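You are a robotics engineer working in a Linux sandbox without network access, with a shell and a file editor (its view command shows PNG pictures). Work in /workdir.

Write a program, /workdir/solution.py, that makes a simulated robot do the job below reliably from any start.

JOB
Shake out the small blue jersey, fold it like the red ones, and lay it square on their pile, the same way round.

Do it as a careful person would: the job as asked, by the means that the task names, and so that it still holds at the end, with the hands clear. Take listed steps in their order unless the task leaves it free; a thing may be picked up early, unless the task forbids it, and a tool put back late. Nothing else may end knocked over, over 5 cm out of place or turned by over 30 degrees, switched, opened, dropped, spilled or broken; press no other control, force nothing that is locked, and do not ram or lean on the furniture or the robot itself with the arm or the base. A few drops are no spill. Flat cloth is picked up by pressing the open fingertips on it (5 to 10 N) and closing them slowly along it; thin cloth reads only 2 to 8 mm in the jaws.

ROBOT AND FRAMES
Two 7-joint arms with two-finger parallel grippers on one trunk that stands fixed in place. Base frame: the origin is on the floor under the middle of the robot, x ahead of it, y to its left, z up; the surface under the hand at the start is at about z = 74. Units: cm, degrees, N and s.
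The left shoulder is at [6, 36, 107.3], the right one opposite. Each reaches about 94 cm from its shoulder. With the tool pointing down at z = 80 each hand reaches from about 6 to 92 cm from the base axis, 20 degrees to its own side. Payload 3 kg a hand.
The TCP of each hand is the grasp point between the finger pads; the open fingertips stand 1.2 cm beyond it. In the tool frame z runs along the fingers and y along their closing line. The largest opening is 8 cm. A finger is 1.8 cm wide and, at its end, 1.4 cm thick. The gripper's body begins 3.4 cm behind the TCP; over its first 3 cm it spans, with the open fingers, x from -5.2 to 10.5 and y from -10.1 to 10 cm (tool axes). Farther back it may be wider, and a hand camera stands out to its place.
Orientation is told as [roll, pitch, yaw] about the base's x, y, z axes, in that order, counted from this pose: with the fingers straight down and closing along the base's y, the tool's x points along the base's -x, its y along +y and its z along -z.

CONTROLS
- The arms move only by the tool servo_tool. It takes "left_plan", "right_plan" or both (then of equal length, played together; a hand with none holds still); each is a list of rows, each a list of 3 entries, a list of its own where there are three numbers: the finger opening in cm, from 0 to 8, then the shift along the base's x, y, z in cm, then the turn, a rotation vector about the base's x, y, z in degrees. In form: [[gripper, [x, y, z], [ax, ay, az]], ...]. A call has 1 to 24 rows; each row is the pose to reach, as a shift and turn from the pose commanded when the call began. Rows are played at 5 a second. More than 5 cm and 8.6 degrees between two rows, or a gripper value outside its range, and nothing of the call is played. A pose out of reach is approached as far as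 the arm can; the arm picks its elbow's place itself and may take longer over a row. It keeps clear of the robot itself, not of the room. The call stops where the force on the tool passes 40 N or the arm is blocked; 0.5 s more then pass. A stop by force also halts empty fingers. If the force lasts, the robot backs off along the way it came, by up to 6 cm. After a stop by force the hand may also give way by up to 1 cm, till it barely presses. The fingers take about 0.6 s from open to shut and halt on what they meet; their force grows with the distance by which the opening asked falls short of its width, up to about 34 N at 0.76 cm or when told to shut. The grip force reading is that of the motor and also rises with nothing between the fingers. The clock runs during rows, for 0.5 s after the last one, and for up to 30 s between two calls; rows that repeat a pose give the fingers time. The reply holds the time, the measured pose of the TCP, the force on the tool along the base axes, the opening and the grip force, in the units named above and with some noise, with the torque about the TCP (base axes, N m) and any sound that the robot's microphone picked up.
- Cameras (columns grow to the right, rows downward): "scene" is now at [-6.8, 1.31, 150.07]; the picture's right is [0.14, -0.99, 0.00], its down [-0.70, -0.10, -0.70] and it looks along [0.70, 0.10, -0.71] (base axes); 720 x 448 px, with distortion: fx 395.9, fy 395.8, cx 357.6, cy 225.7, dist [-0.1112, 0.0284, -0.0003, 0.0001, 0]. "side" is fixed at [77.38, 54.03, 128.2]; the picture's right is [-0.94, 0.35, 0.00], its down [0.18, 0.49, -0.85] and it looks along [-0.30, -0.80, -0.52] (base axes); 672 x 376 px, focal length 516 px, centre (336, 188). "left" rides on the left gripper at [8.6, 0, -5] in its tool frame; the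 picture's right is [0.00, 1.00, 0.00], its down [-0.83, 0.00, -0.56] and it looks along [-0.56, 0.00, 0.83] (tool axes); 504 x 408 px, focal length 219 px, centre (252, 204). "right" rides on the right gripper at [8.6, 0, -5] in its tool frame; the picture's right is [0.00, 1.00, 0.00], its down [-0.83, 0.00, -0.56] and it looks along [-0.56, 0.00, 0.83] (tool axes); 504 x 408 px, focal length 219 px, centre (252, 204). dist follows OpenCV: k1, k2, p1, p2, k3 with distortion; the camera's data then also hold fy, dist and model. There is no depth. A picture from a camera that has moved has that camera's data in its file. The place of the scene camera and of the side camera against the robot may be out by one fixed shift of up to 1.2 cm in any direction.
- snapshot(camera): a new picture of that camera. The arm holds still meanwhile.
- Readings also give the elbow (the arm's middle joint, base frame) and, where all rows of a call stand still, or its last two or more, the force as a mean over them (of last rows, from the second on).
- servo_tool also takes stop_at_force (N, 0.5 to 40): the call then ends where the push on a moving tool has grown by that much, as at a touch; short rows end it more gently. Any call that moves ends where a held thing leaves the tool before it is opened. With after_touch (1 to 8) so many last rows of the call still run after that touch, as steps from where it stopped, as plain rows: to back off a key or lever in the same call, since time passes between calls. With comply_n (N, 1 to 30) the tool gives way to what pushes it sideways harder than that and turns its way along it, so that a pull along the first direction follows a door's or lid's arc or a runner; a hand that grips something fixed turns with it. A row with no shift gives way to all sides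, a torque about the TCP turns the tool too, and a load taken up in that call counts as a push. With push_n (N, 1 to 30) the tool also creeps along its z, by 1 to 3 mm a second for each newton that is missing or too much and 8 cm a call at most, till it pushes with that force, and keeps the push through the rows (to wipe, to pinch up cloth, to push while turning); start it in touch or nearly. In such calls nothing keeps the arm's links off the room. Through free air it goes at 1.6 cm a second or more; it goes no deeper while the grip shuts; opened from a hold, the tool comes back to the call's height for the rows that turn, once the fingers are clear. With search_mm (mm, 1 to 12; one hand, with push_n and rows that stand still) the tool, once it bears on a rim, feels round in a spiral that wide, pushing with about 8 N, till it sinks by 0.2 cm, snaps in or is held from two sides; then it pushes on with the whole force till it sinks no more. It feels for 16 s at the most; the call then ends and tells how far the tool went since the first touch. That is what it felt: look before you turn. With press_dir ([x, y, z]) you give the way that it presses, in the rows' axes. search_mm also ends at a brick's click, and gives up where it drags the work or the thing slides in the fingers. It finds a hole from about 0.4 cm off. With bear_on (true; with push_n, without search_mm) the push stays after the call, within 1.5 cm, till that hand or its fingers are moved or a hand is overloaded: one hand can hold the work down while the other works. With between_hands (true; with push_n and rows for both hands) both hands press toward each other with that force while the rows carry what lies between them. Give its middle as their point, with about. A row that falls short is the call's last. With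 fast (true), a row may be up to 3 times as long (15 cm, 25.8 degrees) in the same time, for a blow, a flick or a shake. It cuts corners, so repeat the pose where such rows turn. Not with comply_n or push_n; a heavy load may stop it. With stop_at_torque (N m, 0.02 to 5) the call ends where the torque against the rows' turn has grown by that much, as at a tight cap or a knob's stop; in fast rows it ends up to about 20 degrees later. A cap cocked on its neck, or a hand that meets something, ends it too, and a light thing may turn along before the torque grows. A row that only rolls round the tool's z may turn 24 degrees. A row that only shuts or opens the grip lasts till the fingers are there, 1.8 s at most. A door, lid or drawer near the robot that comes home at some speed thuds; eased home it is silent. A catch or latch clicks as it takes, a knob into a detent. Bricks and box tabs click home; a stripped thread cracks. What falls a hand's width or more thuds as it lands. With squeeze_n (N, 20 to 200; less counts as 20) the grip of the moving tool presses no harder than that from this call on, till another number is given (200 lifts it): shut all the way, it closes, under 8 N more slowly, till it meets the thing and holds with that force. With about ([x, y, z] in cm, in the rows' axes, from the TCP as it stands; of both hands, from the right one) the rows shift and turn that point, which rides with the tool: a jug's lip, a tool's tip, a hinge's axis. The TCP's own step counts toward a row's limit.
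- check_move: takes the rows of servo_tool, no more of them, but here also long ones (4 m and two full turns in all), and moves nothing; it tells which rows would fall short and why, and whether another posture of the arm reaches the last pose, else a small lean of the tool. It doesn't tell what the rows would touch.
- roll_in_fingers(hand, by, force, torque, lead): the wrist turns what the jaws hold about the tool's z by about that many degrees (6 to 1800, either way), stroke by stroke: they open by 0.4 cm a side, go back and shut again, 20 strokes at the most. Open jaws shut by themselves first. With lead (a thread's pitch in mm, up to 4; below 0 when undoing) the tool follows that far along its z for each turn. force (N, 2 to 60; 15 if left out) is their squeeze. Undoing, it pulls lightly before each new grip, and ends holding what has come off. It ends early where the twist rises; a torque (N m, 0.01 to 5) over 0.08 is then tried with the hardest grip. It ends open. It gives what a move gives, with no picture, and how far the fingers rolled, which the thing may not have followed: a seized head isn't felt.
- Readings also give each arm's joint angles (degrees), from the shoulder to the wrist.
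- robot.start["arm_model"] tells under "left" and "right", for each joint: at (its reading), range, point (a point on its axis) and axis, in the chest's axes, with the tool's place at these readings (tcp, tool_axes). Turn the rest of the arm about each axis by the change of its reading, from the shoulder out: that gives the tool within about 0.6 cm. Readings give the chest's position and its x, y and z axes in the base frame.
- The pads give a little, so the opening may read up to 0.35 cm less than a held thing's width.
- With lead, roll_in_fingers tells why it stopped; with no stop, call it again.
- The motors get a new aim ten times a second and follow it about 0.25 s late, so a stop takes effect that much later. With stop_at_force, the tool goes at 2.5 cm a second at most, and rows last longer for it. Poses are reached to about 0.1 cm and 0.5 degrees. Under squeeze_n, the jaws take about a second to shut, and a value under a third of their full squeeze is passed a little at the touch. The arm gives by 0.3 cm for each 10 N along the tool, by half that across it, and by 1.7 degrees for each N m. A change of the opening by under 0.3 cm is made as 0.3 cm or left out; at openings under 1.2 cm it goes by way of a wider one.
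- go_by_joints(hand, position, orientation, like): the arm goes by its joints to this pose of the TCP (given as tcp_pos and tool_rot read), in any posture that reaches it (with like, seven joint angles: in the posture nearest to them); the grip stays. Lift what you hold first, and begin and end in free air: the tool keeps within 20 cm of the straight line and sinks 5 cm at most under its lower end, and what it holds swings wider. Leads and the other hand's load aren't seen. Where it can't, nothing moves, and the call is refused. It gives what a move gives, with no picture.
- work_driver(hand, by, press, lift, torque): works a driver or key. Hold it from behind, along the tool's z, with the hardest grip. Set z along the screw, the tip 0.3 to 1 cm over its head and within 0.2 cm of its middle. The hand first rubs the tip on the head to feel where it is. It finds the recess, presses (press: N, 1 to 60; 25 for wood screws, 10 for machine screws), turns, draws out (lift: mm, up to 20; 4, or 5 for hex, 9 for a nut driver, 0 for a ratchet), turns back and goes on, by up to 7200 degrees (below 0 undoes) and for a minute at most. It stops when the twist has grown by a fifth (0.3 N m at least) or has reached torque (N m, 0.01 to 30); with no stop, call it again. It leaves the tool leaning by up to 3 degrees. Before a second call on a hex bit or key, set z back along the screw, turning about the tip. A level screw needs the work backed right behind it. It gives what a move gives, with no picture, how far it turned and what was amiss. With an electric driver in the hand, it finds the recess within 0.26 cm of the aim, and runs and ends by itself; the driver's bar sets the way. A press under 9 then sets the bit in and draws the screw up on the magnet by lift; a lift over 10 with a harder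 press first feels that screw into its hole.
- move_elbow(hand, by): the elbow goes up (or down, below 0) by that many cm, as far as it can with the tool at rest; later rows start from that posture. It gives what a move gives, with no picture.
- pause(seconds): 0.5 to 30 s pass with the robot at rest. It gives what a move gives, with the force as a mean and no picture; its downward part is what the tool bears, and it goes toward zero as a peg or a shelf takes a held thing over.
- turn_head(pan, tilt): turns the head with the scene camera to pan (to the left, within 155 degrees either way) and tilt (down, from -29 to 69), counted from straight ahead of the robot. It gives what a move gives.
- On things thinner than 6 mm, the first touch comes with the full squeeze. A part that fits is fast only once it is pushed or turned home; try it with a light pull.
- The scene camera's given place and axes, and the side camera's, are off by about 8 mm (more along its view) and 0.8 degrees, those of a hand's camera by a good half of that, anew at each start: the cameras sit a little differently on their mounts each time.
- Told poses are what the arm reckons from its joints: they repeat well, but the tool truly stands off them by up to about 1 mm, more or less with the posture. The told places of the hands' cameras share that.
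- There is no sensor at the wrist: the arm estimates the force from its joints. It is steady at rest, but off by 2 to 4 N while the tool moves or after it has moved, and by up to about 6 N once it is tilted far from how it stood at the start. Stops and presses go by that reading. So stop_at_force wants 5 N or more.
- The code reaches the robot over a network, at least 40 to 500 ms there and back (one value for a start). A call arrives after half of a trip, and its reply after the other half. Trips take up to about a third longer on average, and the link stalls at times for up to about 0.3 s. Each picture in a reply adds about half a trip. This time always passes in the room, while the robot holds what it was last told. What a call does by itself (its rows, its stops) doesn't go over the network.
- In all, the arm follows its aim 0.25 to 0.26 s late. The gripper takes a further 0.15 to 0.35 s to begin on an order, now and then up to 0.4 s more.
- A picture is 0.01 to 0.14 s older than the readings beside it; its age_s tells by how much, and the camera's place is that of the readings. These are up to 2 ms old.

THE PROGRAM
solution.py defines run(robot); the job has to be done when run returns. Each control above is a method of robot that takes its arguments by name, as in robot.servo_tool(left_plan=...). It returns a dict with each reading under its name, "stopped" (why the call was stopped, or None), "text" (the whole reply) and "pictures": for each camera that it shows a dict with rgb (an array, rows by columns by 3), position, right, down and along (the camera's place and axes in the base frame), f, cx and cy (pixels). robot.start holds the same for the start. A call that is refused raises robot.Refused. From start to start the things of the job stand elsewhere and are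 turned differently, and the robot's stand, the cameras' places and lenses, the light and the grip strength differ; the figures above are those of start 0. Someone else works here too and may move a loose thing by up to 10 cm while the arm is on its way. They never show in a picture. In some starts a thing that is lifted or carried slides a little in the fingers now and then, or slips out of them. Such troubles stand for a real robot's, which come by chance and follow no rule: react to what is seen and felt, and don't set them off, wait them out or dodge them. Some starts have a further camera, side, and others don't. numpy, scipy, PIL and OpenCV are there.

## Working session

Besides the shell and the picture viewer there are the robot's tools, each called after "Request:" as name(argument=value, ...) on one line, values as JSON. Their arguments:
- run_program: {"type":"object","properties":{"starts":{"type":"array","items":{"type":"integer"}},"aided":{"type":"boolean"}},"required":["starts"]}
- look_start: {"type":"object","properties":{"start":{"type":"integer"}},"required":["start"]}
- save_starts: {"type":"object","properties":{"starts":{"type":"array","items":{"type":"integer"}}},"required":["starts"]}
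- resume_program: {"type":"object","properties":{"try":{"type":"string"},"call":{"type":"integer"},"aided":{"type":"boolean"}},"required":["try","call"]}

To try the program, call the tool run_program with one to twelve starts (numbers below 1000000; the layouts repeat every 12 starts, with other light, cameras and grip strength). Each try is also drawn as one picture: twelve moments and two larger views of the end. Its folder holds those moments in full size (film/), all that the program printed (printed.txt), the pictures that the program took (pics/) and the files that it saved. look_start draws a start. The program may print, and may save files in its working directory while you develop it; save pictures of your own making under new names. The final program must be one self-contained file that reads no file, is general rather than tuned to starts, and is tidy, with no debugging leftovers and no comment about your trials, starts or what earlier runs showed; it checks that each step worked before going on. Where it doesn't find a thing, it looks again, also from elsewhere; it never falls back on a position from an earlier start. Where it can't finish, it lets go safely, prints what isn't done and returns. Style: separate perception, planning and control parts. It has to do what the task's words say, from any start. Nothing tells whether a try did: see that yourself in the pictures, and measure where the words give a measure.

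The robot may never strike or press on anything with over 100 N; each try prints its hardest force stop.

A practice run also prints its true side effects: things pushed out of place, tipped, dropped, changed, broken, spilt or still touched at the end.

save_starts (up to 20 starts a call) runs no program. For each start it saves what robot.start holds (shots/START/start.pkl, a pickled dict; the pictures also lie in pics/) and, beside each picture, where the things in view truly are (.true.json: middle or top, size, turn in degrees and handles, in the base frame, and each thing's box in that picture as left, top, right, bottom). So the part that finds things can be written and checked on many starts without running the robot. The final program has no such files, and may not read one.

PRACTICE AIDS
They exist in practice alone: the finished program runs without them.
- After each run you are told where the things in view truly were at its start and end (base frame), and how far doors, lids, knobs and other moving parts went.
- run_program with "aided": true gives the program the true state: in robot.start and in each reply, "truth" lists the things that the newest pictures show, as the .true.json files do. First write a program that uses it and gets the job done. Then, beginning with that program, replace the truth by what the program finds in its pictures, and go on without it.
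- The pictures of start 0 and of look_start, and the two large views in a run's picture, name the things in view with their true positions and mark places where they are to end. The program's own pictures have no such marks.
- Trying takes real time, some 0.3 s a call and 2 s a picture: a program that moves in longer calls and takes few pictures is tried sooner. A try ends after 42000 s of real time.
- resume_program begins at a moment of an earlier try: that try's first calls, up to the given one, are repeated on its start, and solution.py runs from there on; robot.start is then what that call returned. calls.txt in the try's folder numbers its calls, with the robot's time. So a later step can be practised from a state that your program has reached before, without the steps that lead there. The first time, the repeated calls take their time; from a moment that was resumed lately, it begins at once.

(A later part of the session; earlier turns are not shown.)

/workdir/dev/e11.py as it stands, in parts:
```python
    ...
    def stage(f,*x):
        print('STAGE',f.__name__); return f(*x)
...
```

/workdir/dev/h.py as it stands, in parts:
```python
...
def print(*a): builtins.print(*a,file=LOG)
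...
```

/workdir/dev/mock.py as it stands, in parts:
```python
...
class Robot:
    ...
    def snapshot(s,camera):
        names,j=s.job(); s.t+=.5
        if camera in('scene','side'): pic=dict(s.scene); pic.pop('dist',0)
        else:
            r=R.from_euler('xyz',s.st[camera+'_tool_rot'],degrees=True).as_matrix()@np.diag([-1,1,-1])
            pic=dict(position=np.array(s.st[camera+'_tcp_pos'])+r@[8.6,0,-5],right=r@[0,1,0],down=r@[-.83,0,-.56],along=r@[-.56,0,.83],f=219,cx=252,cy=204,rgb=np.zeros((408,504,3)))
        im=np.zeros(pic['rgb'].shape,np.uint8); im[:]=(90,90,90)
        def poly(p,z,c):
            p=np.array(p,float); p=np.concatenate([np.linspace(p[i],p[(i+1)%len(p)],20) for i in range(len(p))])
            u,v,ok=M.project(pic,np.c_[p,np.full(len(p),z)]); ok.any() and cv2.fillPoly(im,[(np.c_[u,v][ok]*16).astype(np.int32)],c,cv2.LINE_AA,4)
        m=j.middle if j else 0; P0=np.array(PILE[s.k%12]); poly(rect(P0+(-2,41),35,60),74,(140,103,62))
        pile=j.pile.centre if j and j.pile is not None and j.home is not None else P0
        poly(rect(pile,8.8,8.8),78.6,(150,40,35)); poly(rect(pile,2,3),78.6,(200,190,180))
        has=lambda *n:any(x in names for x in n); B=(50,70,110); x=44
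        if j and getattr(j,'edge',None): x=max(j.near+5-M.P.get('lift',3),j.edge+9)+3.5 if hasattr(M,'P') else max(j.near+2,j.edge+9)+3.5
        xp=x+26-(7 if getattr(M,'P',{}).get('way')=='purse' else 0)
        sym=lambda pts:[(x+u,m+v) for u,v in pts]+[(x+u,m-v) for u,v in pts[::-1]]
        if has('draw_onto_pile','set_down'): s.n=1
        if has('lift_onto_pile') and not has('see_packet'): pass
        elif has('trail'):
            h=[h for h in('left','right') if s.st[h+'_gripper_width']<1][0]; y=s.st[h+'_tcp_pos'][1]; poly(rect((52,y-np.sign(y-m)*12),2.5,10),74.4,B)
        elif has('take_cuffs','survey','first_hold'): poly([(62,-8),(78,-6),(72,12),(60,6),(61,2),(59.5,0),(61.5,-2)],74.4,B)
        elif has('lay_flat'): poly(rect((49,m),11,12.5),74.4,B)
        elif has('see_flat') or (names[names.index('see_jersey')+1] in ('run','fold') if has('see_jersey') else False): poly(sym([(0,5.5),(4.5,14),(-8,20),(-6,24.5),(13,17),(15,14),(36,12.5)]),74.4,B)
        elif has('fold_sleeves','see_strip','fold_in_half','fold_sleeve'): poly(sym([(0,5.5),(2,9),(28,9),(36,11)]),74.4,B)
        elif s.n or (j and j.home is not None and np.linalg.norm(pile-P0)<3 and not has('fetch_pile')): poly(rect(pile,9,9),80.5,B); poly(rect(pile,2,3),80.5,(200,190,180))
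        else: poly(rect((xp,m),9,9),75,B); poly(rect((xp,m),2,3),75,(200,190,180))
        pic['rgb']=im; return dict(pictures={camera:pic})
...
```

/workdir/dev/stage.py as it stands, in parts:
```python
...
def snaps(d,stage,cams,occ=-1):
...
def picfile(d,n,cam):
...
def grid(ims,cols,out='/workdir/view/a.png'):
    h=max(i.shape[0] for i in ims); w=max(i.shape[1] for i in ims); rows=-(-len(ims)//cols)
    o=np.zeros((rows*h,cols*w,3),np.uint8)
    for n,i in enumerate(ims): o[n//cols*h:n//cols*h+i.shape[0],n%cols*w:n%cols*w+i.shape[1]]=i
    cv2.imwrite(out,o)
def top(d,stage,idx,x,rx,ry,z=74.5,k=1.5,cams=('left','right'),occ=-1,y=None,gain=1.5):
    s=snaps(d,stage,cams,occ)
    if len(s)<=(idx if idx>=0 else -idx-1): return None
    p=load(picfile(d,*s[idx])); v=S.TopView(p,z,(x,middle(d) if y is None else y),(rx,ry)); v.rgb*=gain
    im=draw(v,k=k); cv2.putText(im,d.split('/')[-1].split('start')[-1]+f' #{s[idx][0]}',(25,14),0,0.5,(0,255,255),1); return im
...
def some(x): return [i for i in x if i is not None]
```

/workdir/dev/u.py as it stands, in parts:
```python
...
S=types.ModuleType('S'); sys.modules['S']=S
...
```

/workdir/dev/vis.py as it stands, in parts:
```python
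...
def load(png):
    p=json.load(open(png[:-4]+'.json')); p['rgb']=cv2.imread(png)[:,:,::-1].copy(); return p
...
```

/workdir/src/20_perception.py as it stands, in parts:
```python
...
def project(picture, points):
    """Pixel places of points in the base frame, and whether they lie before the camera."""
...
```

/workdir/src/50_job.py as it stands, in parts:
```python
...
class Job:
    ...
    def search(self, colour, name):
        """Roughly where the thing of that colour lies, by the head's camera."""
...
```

View /workdir/view/a.png

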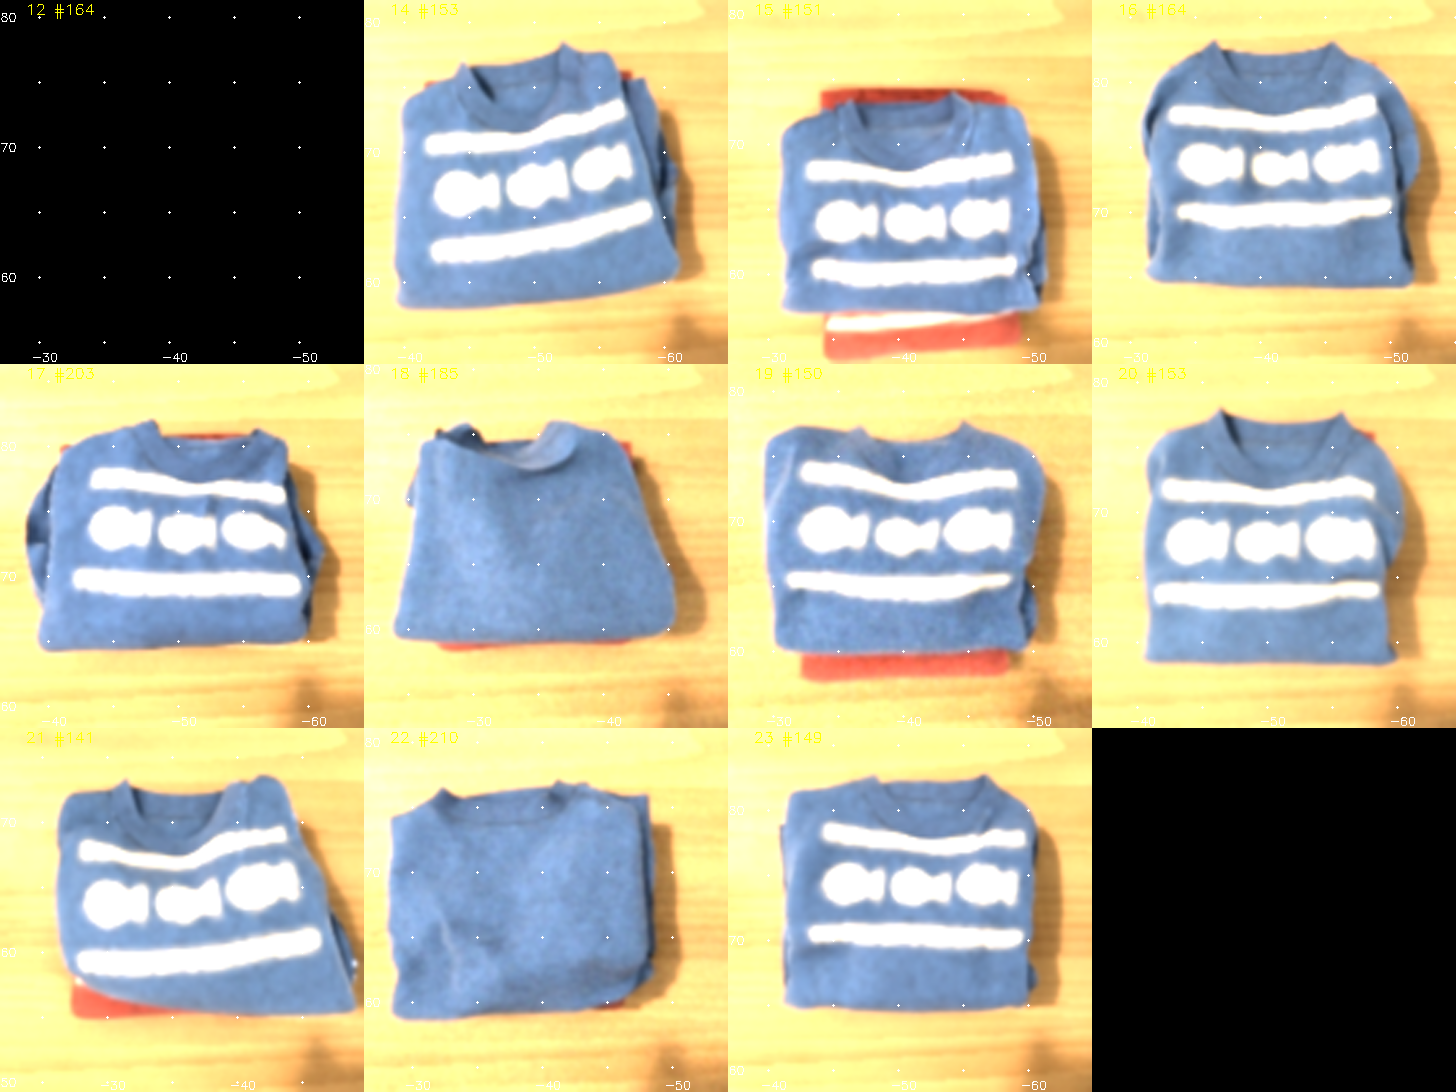

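```bash
cd /workdir; for k in 15 16 19 20 22 23 14 21; do echo "== $k"; grep -E "^      " keep/014/$k/log.txt | tail -3 | cut -c1-600; done; ls keep/014/20/film; cat keep/014/20/printed.txt | head
```

```text
== 15
       blue jersey {'centre': [64.4, -40.4, 80.4], 'corners': [[72.9, -49.0, 80.7], [73.7, -32.9, 77.0], [57.9, -30.8, 81.0], [58.1, -50.7, 80.6]], 'top_z': 83.3, 'own_corners': [[69.1, -43.2, 79.8], [66.3, -35.8, 81.2], [70.0, -44.6, 80.0], [69.5, -35.7, 80.5]], 'lies_open': 0.23, 'neck': [73.4, -40.1, 78.0]}
        red jersey {'centre': [61.5, -41.2, 77.8], 'yaw': -84.0, 'tilt': 0, 'foot_top_z': [76.6, 79.1]}
        red jersey {'centre': [67.3, -40.9, 75.3], 'yaw': -90.0, 'tilt': 0, 'foot_top_z': [73.9, 76.7]}
== 16
       blue jersey {'centre': [71.4, -41.0, 80.5], 'corners': [[81.5, -48.3, 79.4], [80.2, -32.0, 80.4], [65.7, -31.0, 79.8], [65.2, -50.8, 80.5]], 'top_z': 83.2, 'own_corners': [[74.2, -44.3, 80.6], [74.8, -36.5, 80.4], [72.9, -51.1, 80.0], [76.1, -34.1, 80.6]], 'lies_open': 0.25, 'neck': [82.6, -40.6, 79.3]}
        red jersey {'centre': [74.1, -40.9, 77.8], 'yaw': -88.0, 'tilt': 0, 'foot_top_z': [76.6, 79.1]}
        red jersey {'centre': [74.0, -41.3, 75.3], 'yaw': -91.0, 'tilt': 0, 'foot_top_z': [73.9, 76.7]}
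== 19
       blue jersey {'centre': [66.8, -39.7, 80.6], 'corners': [[75.1, -49.6, 78.6], [74.4, -30.0, 80.4], [59.5, -31.4, 80.1], [60.4, -49.5, 80.1]], 'top_z': 83.5, 'own_corners': [[70.4, -44.4, 80.9], [69.4, -34.1, 81.0], [69.2, -48.4, 79.3], [75.0, -32.9, 79.7]], 'lies_open': 0.23, 'neck': [76.2, -40.6, 76.7]}
        red jersey {'centre': [65.3, -40.2, 77.8], 'yaw': -88.0, 'tilt': 0, 'foot_top_z': [76.6, 79.1]}
        red jersey {'centre': [67.8, -40.4, 75.3], 'yaw': -90.0, 'tilt': 0, 'foot_top_z': [73.9, 76.7]}
== 20
       blue jersey {'centre': [65.7, -50.3, 80.7], 'corners': [[74.7, -59.1, 79.7], [75.2, -41.8, 80.1], [59.5, -41.3, 81.4], [59.3, -59.4, 80.7]], 'top_z': 83.5, 'own_corners': [[69.2, -54.1, 80.7], [68.5, -46.0, 80.5], [70.2, -55.7, 80.2], [72.7, -45.6, 80.1]], 'lies_open': 0.24, 'neck': [76.9, -51.0, 79.3]}
        red jersey {'centre': [68.6, -50.5, 77.8], 'yaw': -88.0, 'tilt': 0, 'foot_top_z': [76.6, 79.1]}
        red jersey {'centre': [68.3, -50.7, 75.3], 'yaw': -91.0, 'tilt': 0, 'foot_top_z': [73.9, 76.7]}
== 22
       blue jersey {'centre': [66.8, -38.6, 80.4], 'corners': [[76.7, -48.9, 79.2], [75.0, -28.9, 77.5], [59.3, -29.5, 80.4], [62.1, -49.2, 79.5]], 'top_z': 83.4, 'own_corners': [[66.7, -32.1, 80.7], [71.8, -41.2, 79.9], [72.7, -33.5, 79.6], [73.0, -43.6, 80.5]], 'lies_open': 0.25, 'neck': [75.9, -37.4, 79.8]}
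        red jersey {'centre': [68.0, -39.5, 77.8], 'yaw': -91.0, 'tilt': 0, 'foot_top_z': [76.6, 79.1]}
        red jersey {'centre': [68.2, -39.4, 75.3], 'yaw': -91.0, 'tilt': 0, 'foot_top_z': [73.9, 76.7]}
== 23
       blue jersey {'centre': [71.6, -50.7, 80.6], 'corners': [[81.3, -59.5, 79.2], [81.4, -41.5, 80.9], [65.1, -40.7, 80.3], [65.6, -59.8, 80.3]], 'top_z': 83.1, 'own_corners': [[73.6, -55.5, 80.2], [76.3, -46.8, 80.1], [73.4, -58.1, 80.4], [79.8, -45.3, 80.1]], 'lies_open': 0.25, 'neck': [82.9, -52.0, 79.2]}
        red jersey {'centre': [73.6, -50.5, 77.8], 'yaw': -87.0, 'tilt': 0, 'foot_top_z': [76.6, 79.1]}
        red jersey {'centre': [73.5, -50.8, 75.3], 'yaw': -90.0, 'tilt': 0, 'foot_top_z': [73.9, 76.7]}
== 14
       blue jersey {'centre': [65.3, -49.5, 80.5], 'corners': [[75.4, -58.3, 80.0], [73.3, -39.7, 79.9], [58.3, -39.7, 80.4], [60.5, -61.0, 79.2]], 'top_z': 83.1, 'own_corners': [[64.5, -52.9, 80.4], [66.3, -48.8, 80.6], [70.9, -50.4, 79.7], [69.7, -43.8, 80.5]], 'lies_open': 0.26, 'neck': [76.8, -48.3, 79.3]}
        red jersey {'centre': [68.0, -49.8, 77.8], 'yaw': -86.0, 'tilt': 0, 'foot_top_z': [76.6, 79.1]}
        red jersey {'centre': [67.2, -50.1, 75.3], 'yaw': -90.0, 'tilt': 0, 'foot_top_z': [73.9, 76.7]}
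== 21
       blue jersey {'centre': [61.6, -37.6, 81.0], 'corners': [[71.6, -42.7, 80.8], [70.3, -27.1, 80.6], [57.4, -28.1, 79.4], [56.1, -47.2, 82.0]], 'top_z': 83.8, 'own_corners': [[65.5, -41.2, 81.8], [65.3, -27.1, 79.6], [66.5, -37.9, 80.1], [66.9, -31.1, 79.5]], 'lies_open': 0.22, 'neck': [71.2, -35.6, 79.3]}
        red jersey {'centre': [62.7, -35.3, 77.8], 'yaw': -88.0, 'tilt': 0, 'foot_top_z': [76.6, 79.1]}
        red jersey {'centre': [62.0, -35.7, 75.3], 'yaw': -91.0, 'tilt': 0, 'foot_top_z': [73.9, 76.7]}
00_0s.png
01_9s.png
02_39s.png
03_58s.png
04_88s.png
05_102s.png
06_127s.png
07_144s.png
08_166s.png
09_197s.png
10_248s.png
11_280s.png
```

View /workdir/keep/014/20/film.png

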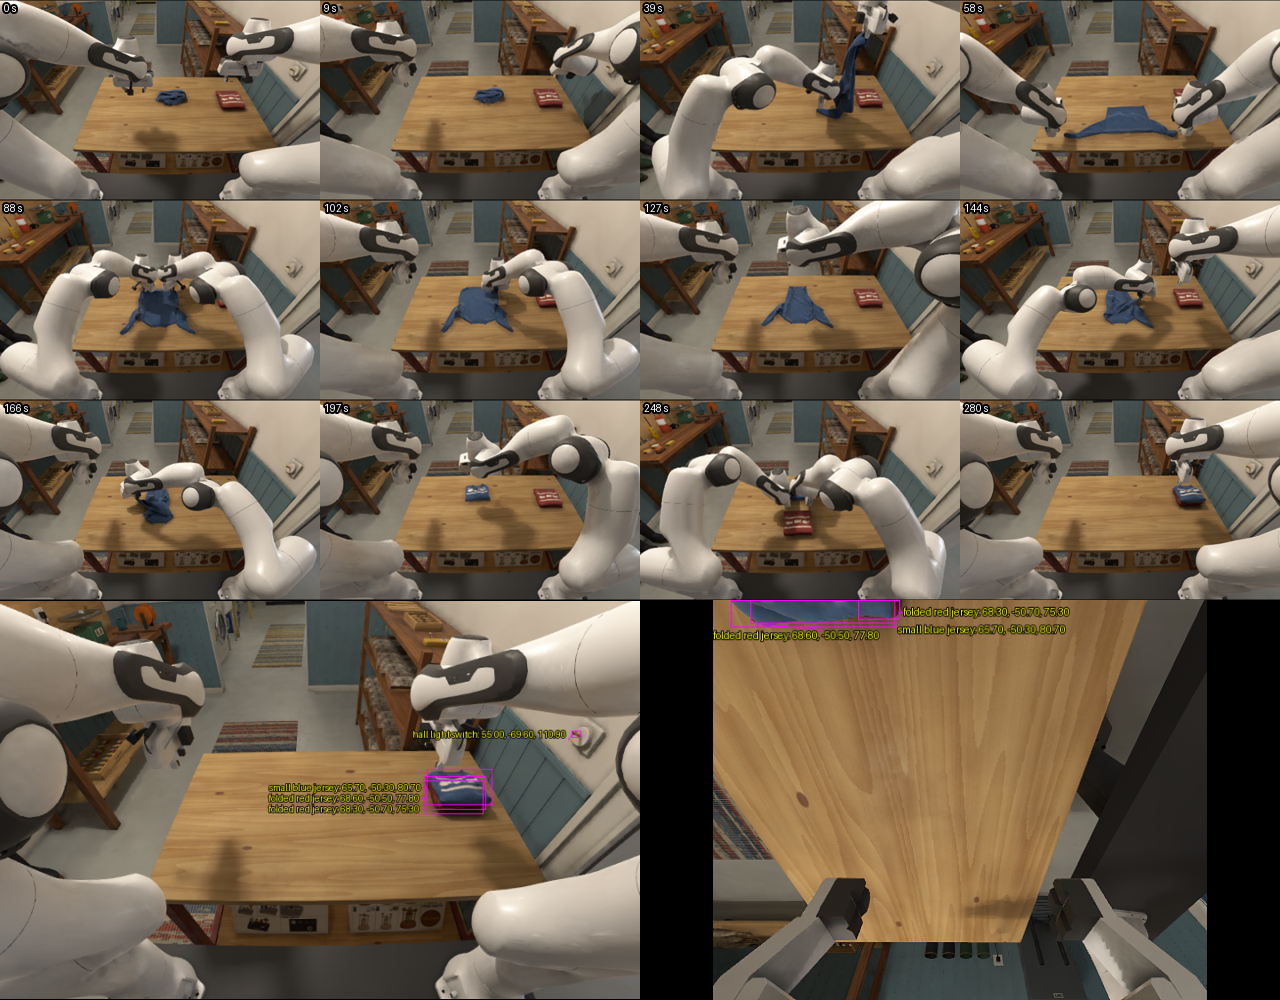

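```bash
cd /workdir; for k in $(seq 12 23); do ls keep/014/$k/pics | grep -c side; done | xargs; cat > /tmp/s.py <<'E'
exec(open('/workdir/dev/stage.py').read())
ims=[]
def crop(d,n,cam,c,r=20,size=360):
    f=picfile(d,n,cam); p=load(f)
    u,v,_=S.project(p,np.array([c])); dist=np.linalg.norm(np.array(c)-p['position']); h=int(r*p['f']/dist)
    im=cv2.copyMakeBorder(cv2.imread(f),200,200,200,200,0)[int(v[0])+200-int(h*.75):int(v[0])+200+int(h*.75),int(u[0])+200-h:int(u[0])+200+h]
    im=cv2.resize(np.clip(im*1.4,0,255).astype(np.uint8),(size,int(size*.75)),interpolation=cv2.INTER_CUBIC)
    cv2.putText(im,d.split('/')[-1]+f' #{n}',(5,14),0,0.5,(0,255,255),1); return im
for k in (15,16,19,20,22,23):
    d=f'/workdir/keep/014/{k}'
    dock=[l for l in open(d+'/log.txt') if l.startswith('dock')][0]
    c=[float(x) for x in re.search(r'array\(\[(.*?)\]',dock)[1].split(',')]
    s=snaps(d,'draw_onto_pile',('side','scene'))+snaps(d,'result',('side','scene'))
    print(k,s)
    ims+= [crop(d,*q,[c[0]+(10 if i<2 else 0),c[1],81],r=22 if i<3 else 15) for i,q in enumerate(s)]
grid(some(ims),4)
E
python3 /tmp/s.py
```

```text
30 22 40 38 38 48 36 34 34 36 44 34
15 [(136, 'side'), (138, 'side'), (140, 'side'), (145, 'side')]
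16 [(149, 'side'), (151, 'side'), (153, 'side'), (158, 'side')]
19 [(135, 'side'), (137, 'side'), (139, 'side'), (144, 'side')]
20 [(138, 'side'), (140, 'side'), (142, 'side'), (147, 'side')]
22 [(195, 'side'), (197, 'side'), (199, 'side'), (204, 'side')]
23 [(134, 'side'), (136, 'side'), (138, 'side'), (143, 'side')]
```

View /workdir/view/a.png

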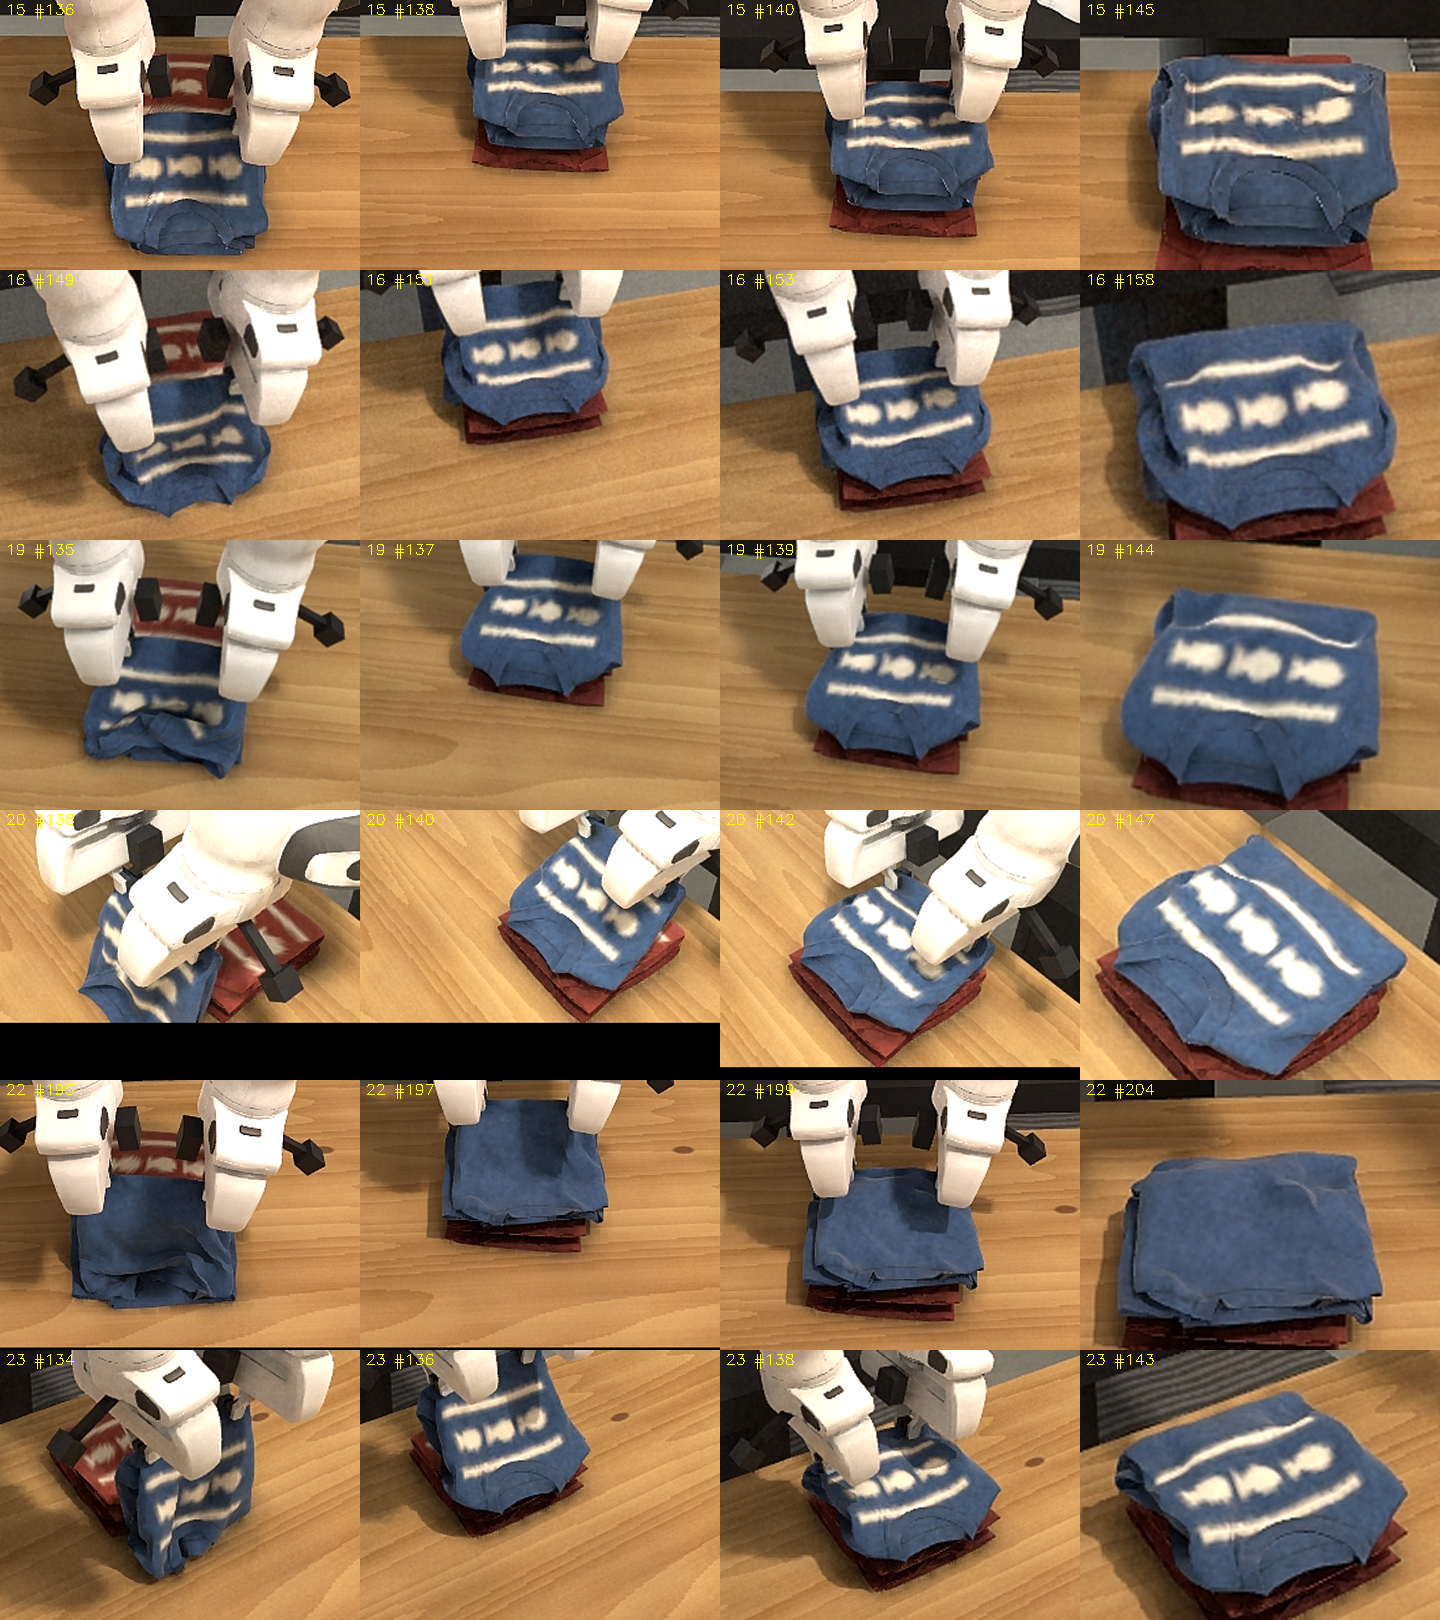

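```bash
cd /workdir; cat > /tmp/s.py <<'E'
exec(open('/workdir/dev/stage.py').read())
ims=[]
for k in (12,13,19,20,23,15,21,16):
    d=f'/workdir/keep/014/{k}'
    ims.append(top(d,'trim_sides',0,63,22,14,z=74.8,k=2.5,cams=('right',),gain=1.8))
grid(some(ims),4)
E
python3 /tmp/s.py
```

```text
(no output)
```

View /workdir/view/a.png

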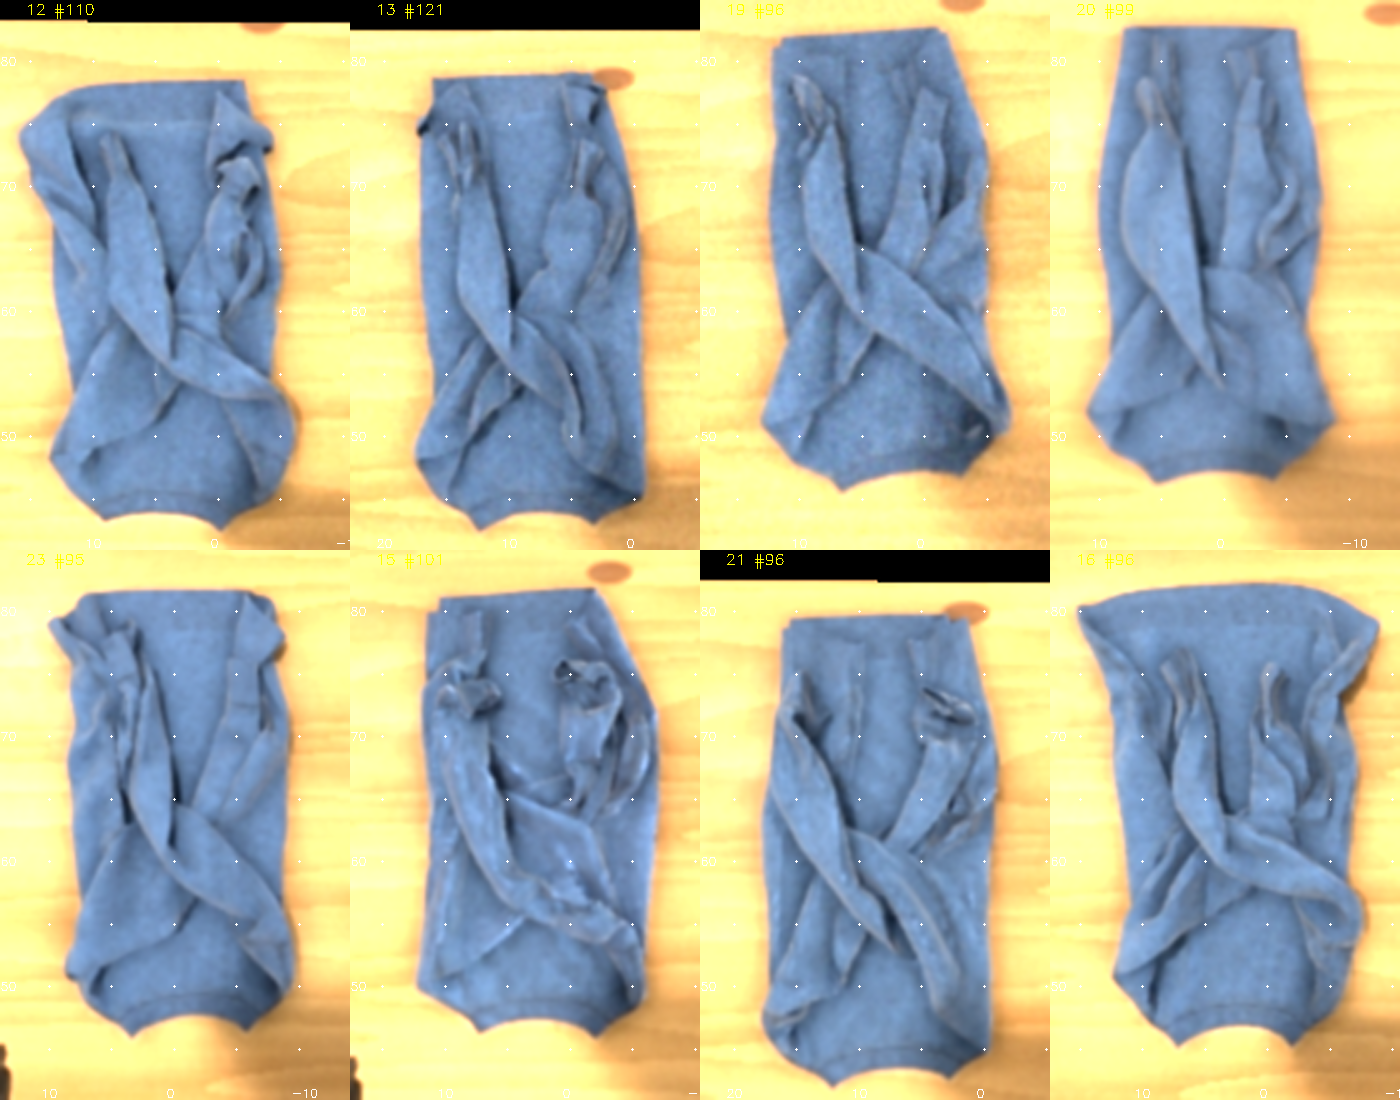

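```bash
cd /workdir; cat > /tmp/s.py <<'E'
exec(open('/workdir/dev/stage.py').read())
ims=[]
for k in range(12,24):
    d=f'/workdir/keep/014/{k}'
    ims.append(top(d,'see_flat',0,60,25,28,z=74.4,k=1.35,cams=('right',),gain=1.9))
grid(some(ims),4)
ims=[]
for k in (12,13,19,20,23,15,21,17):
    d=f'/workdir/keep/014/{k}'
    ims.append(top(d,'tuck_sides',0,66,18,17,z=74.6,k=2.2,cams=('right',),gain=1.9,occ=0))
grid(some(ims),4,'/workdir/view/b.png')
E
python3 /tmp/s.py
```

```text
(no output)
```

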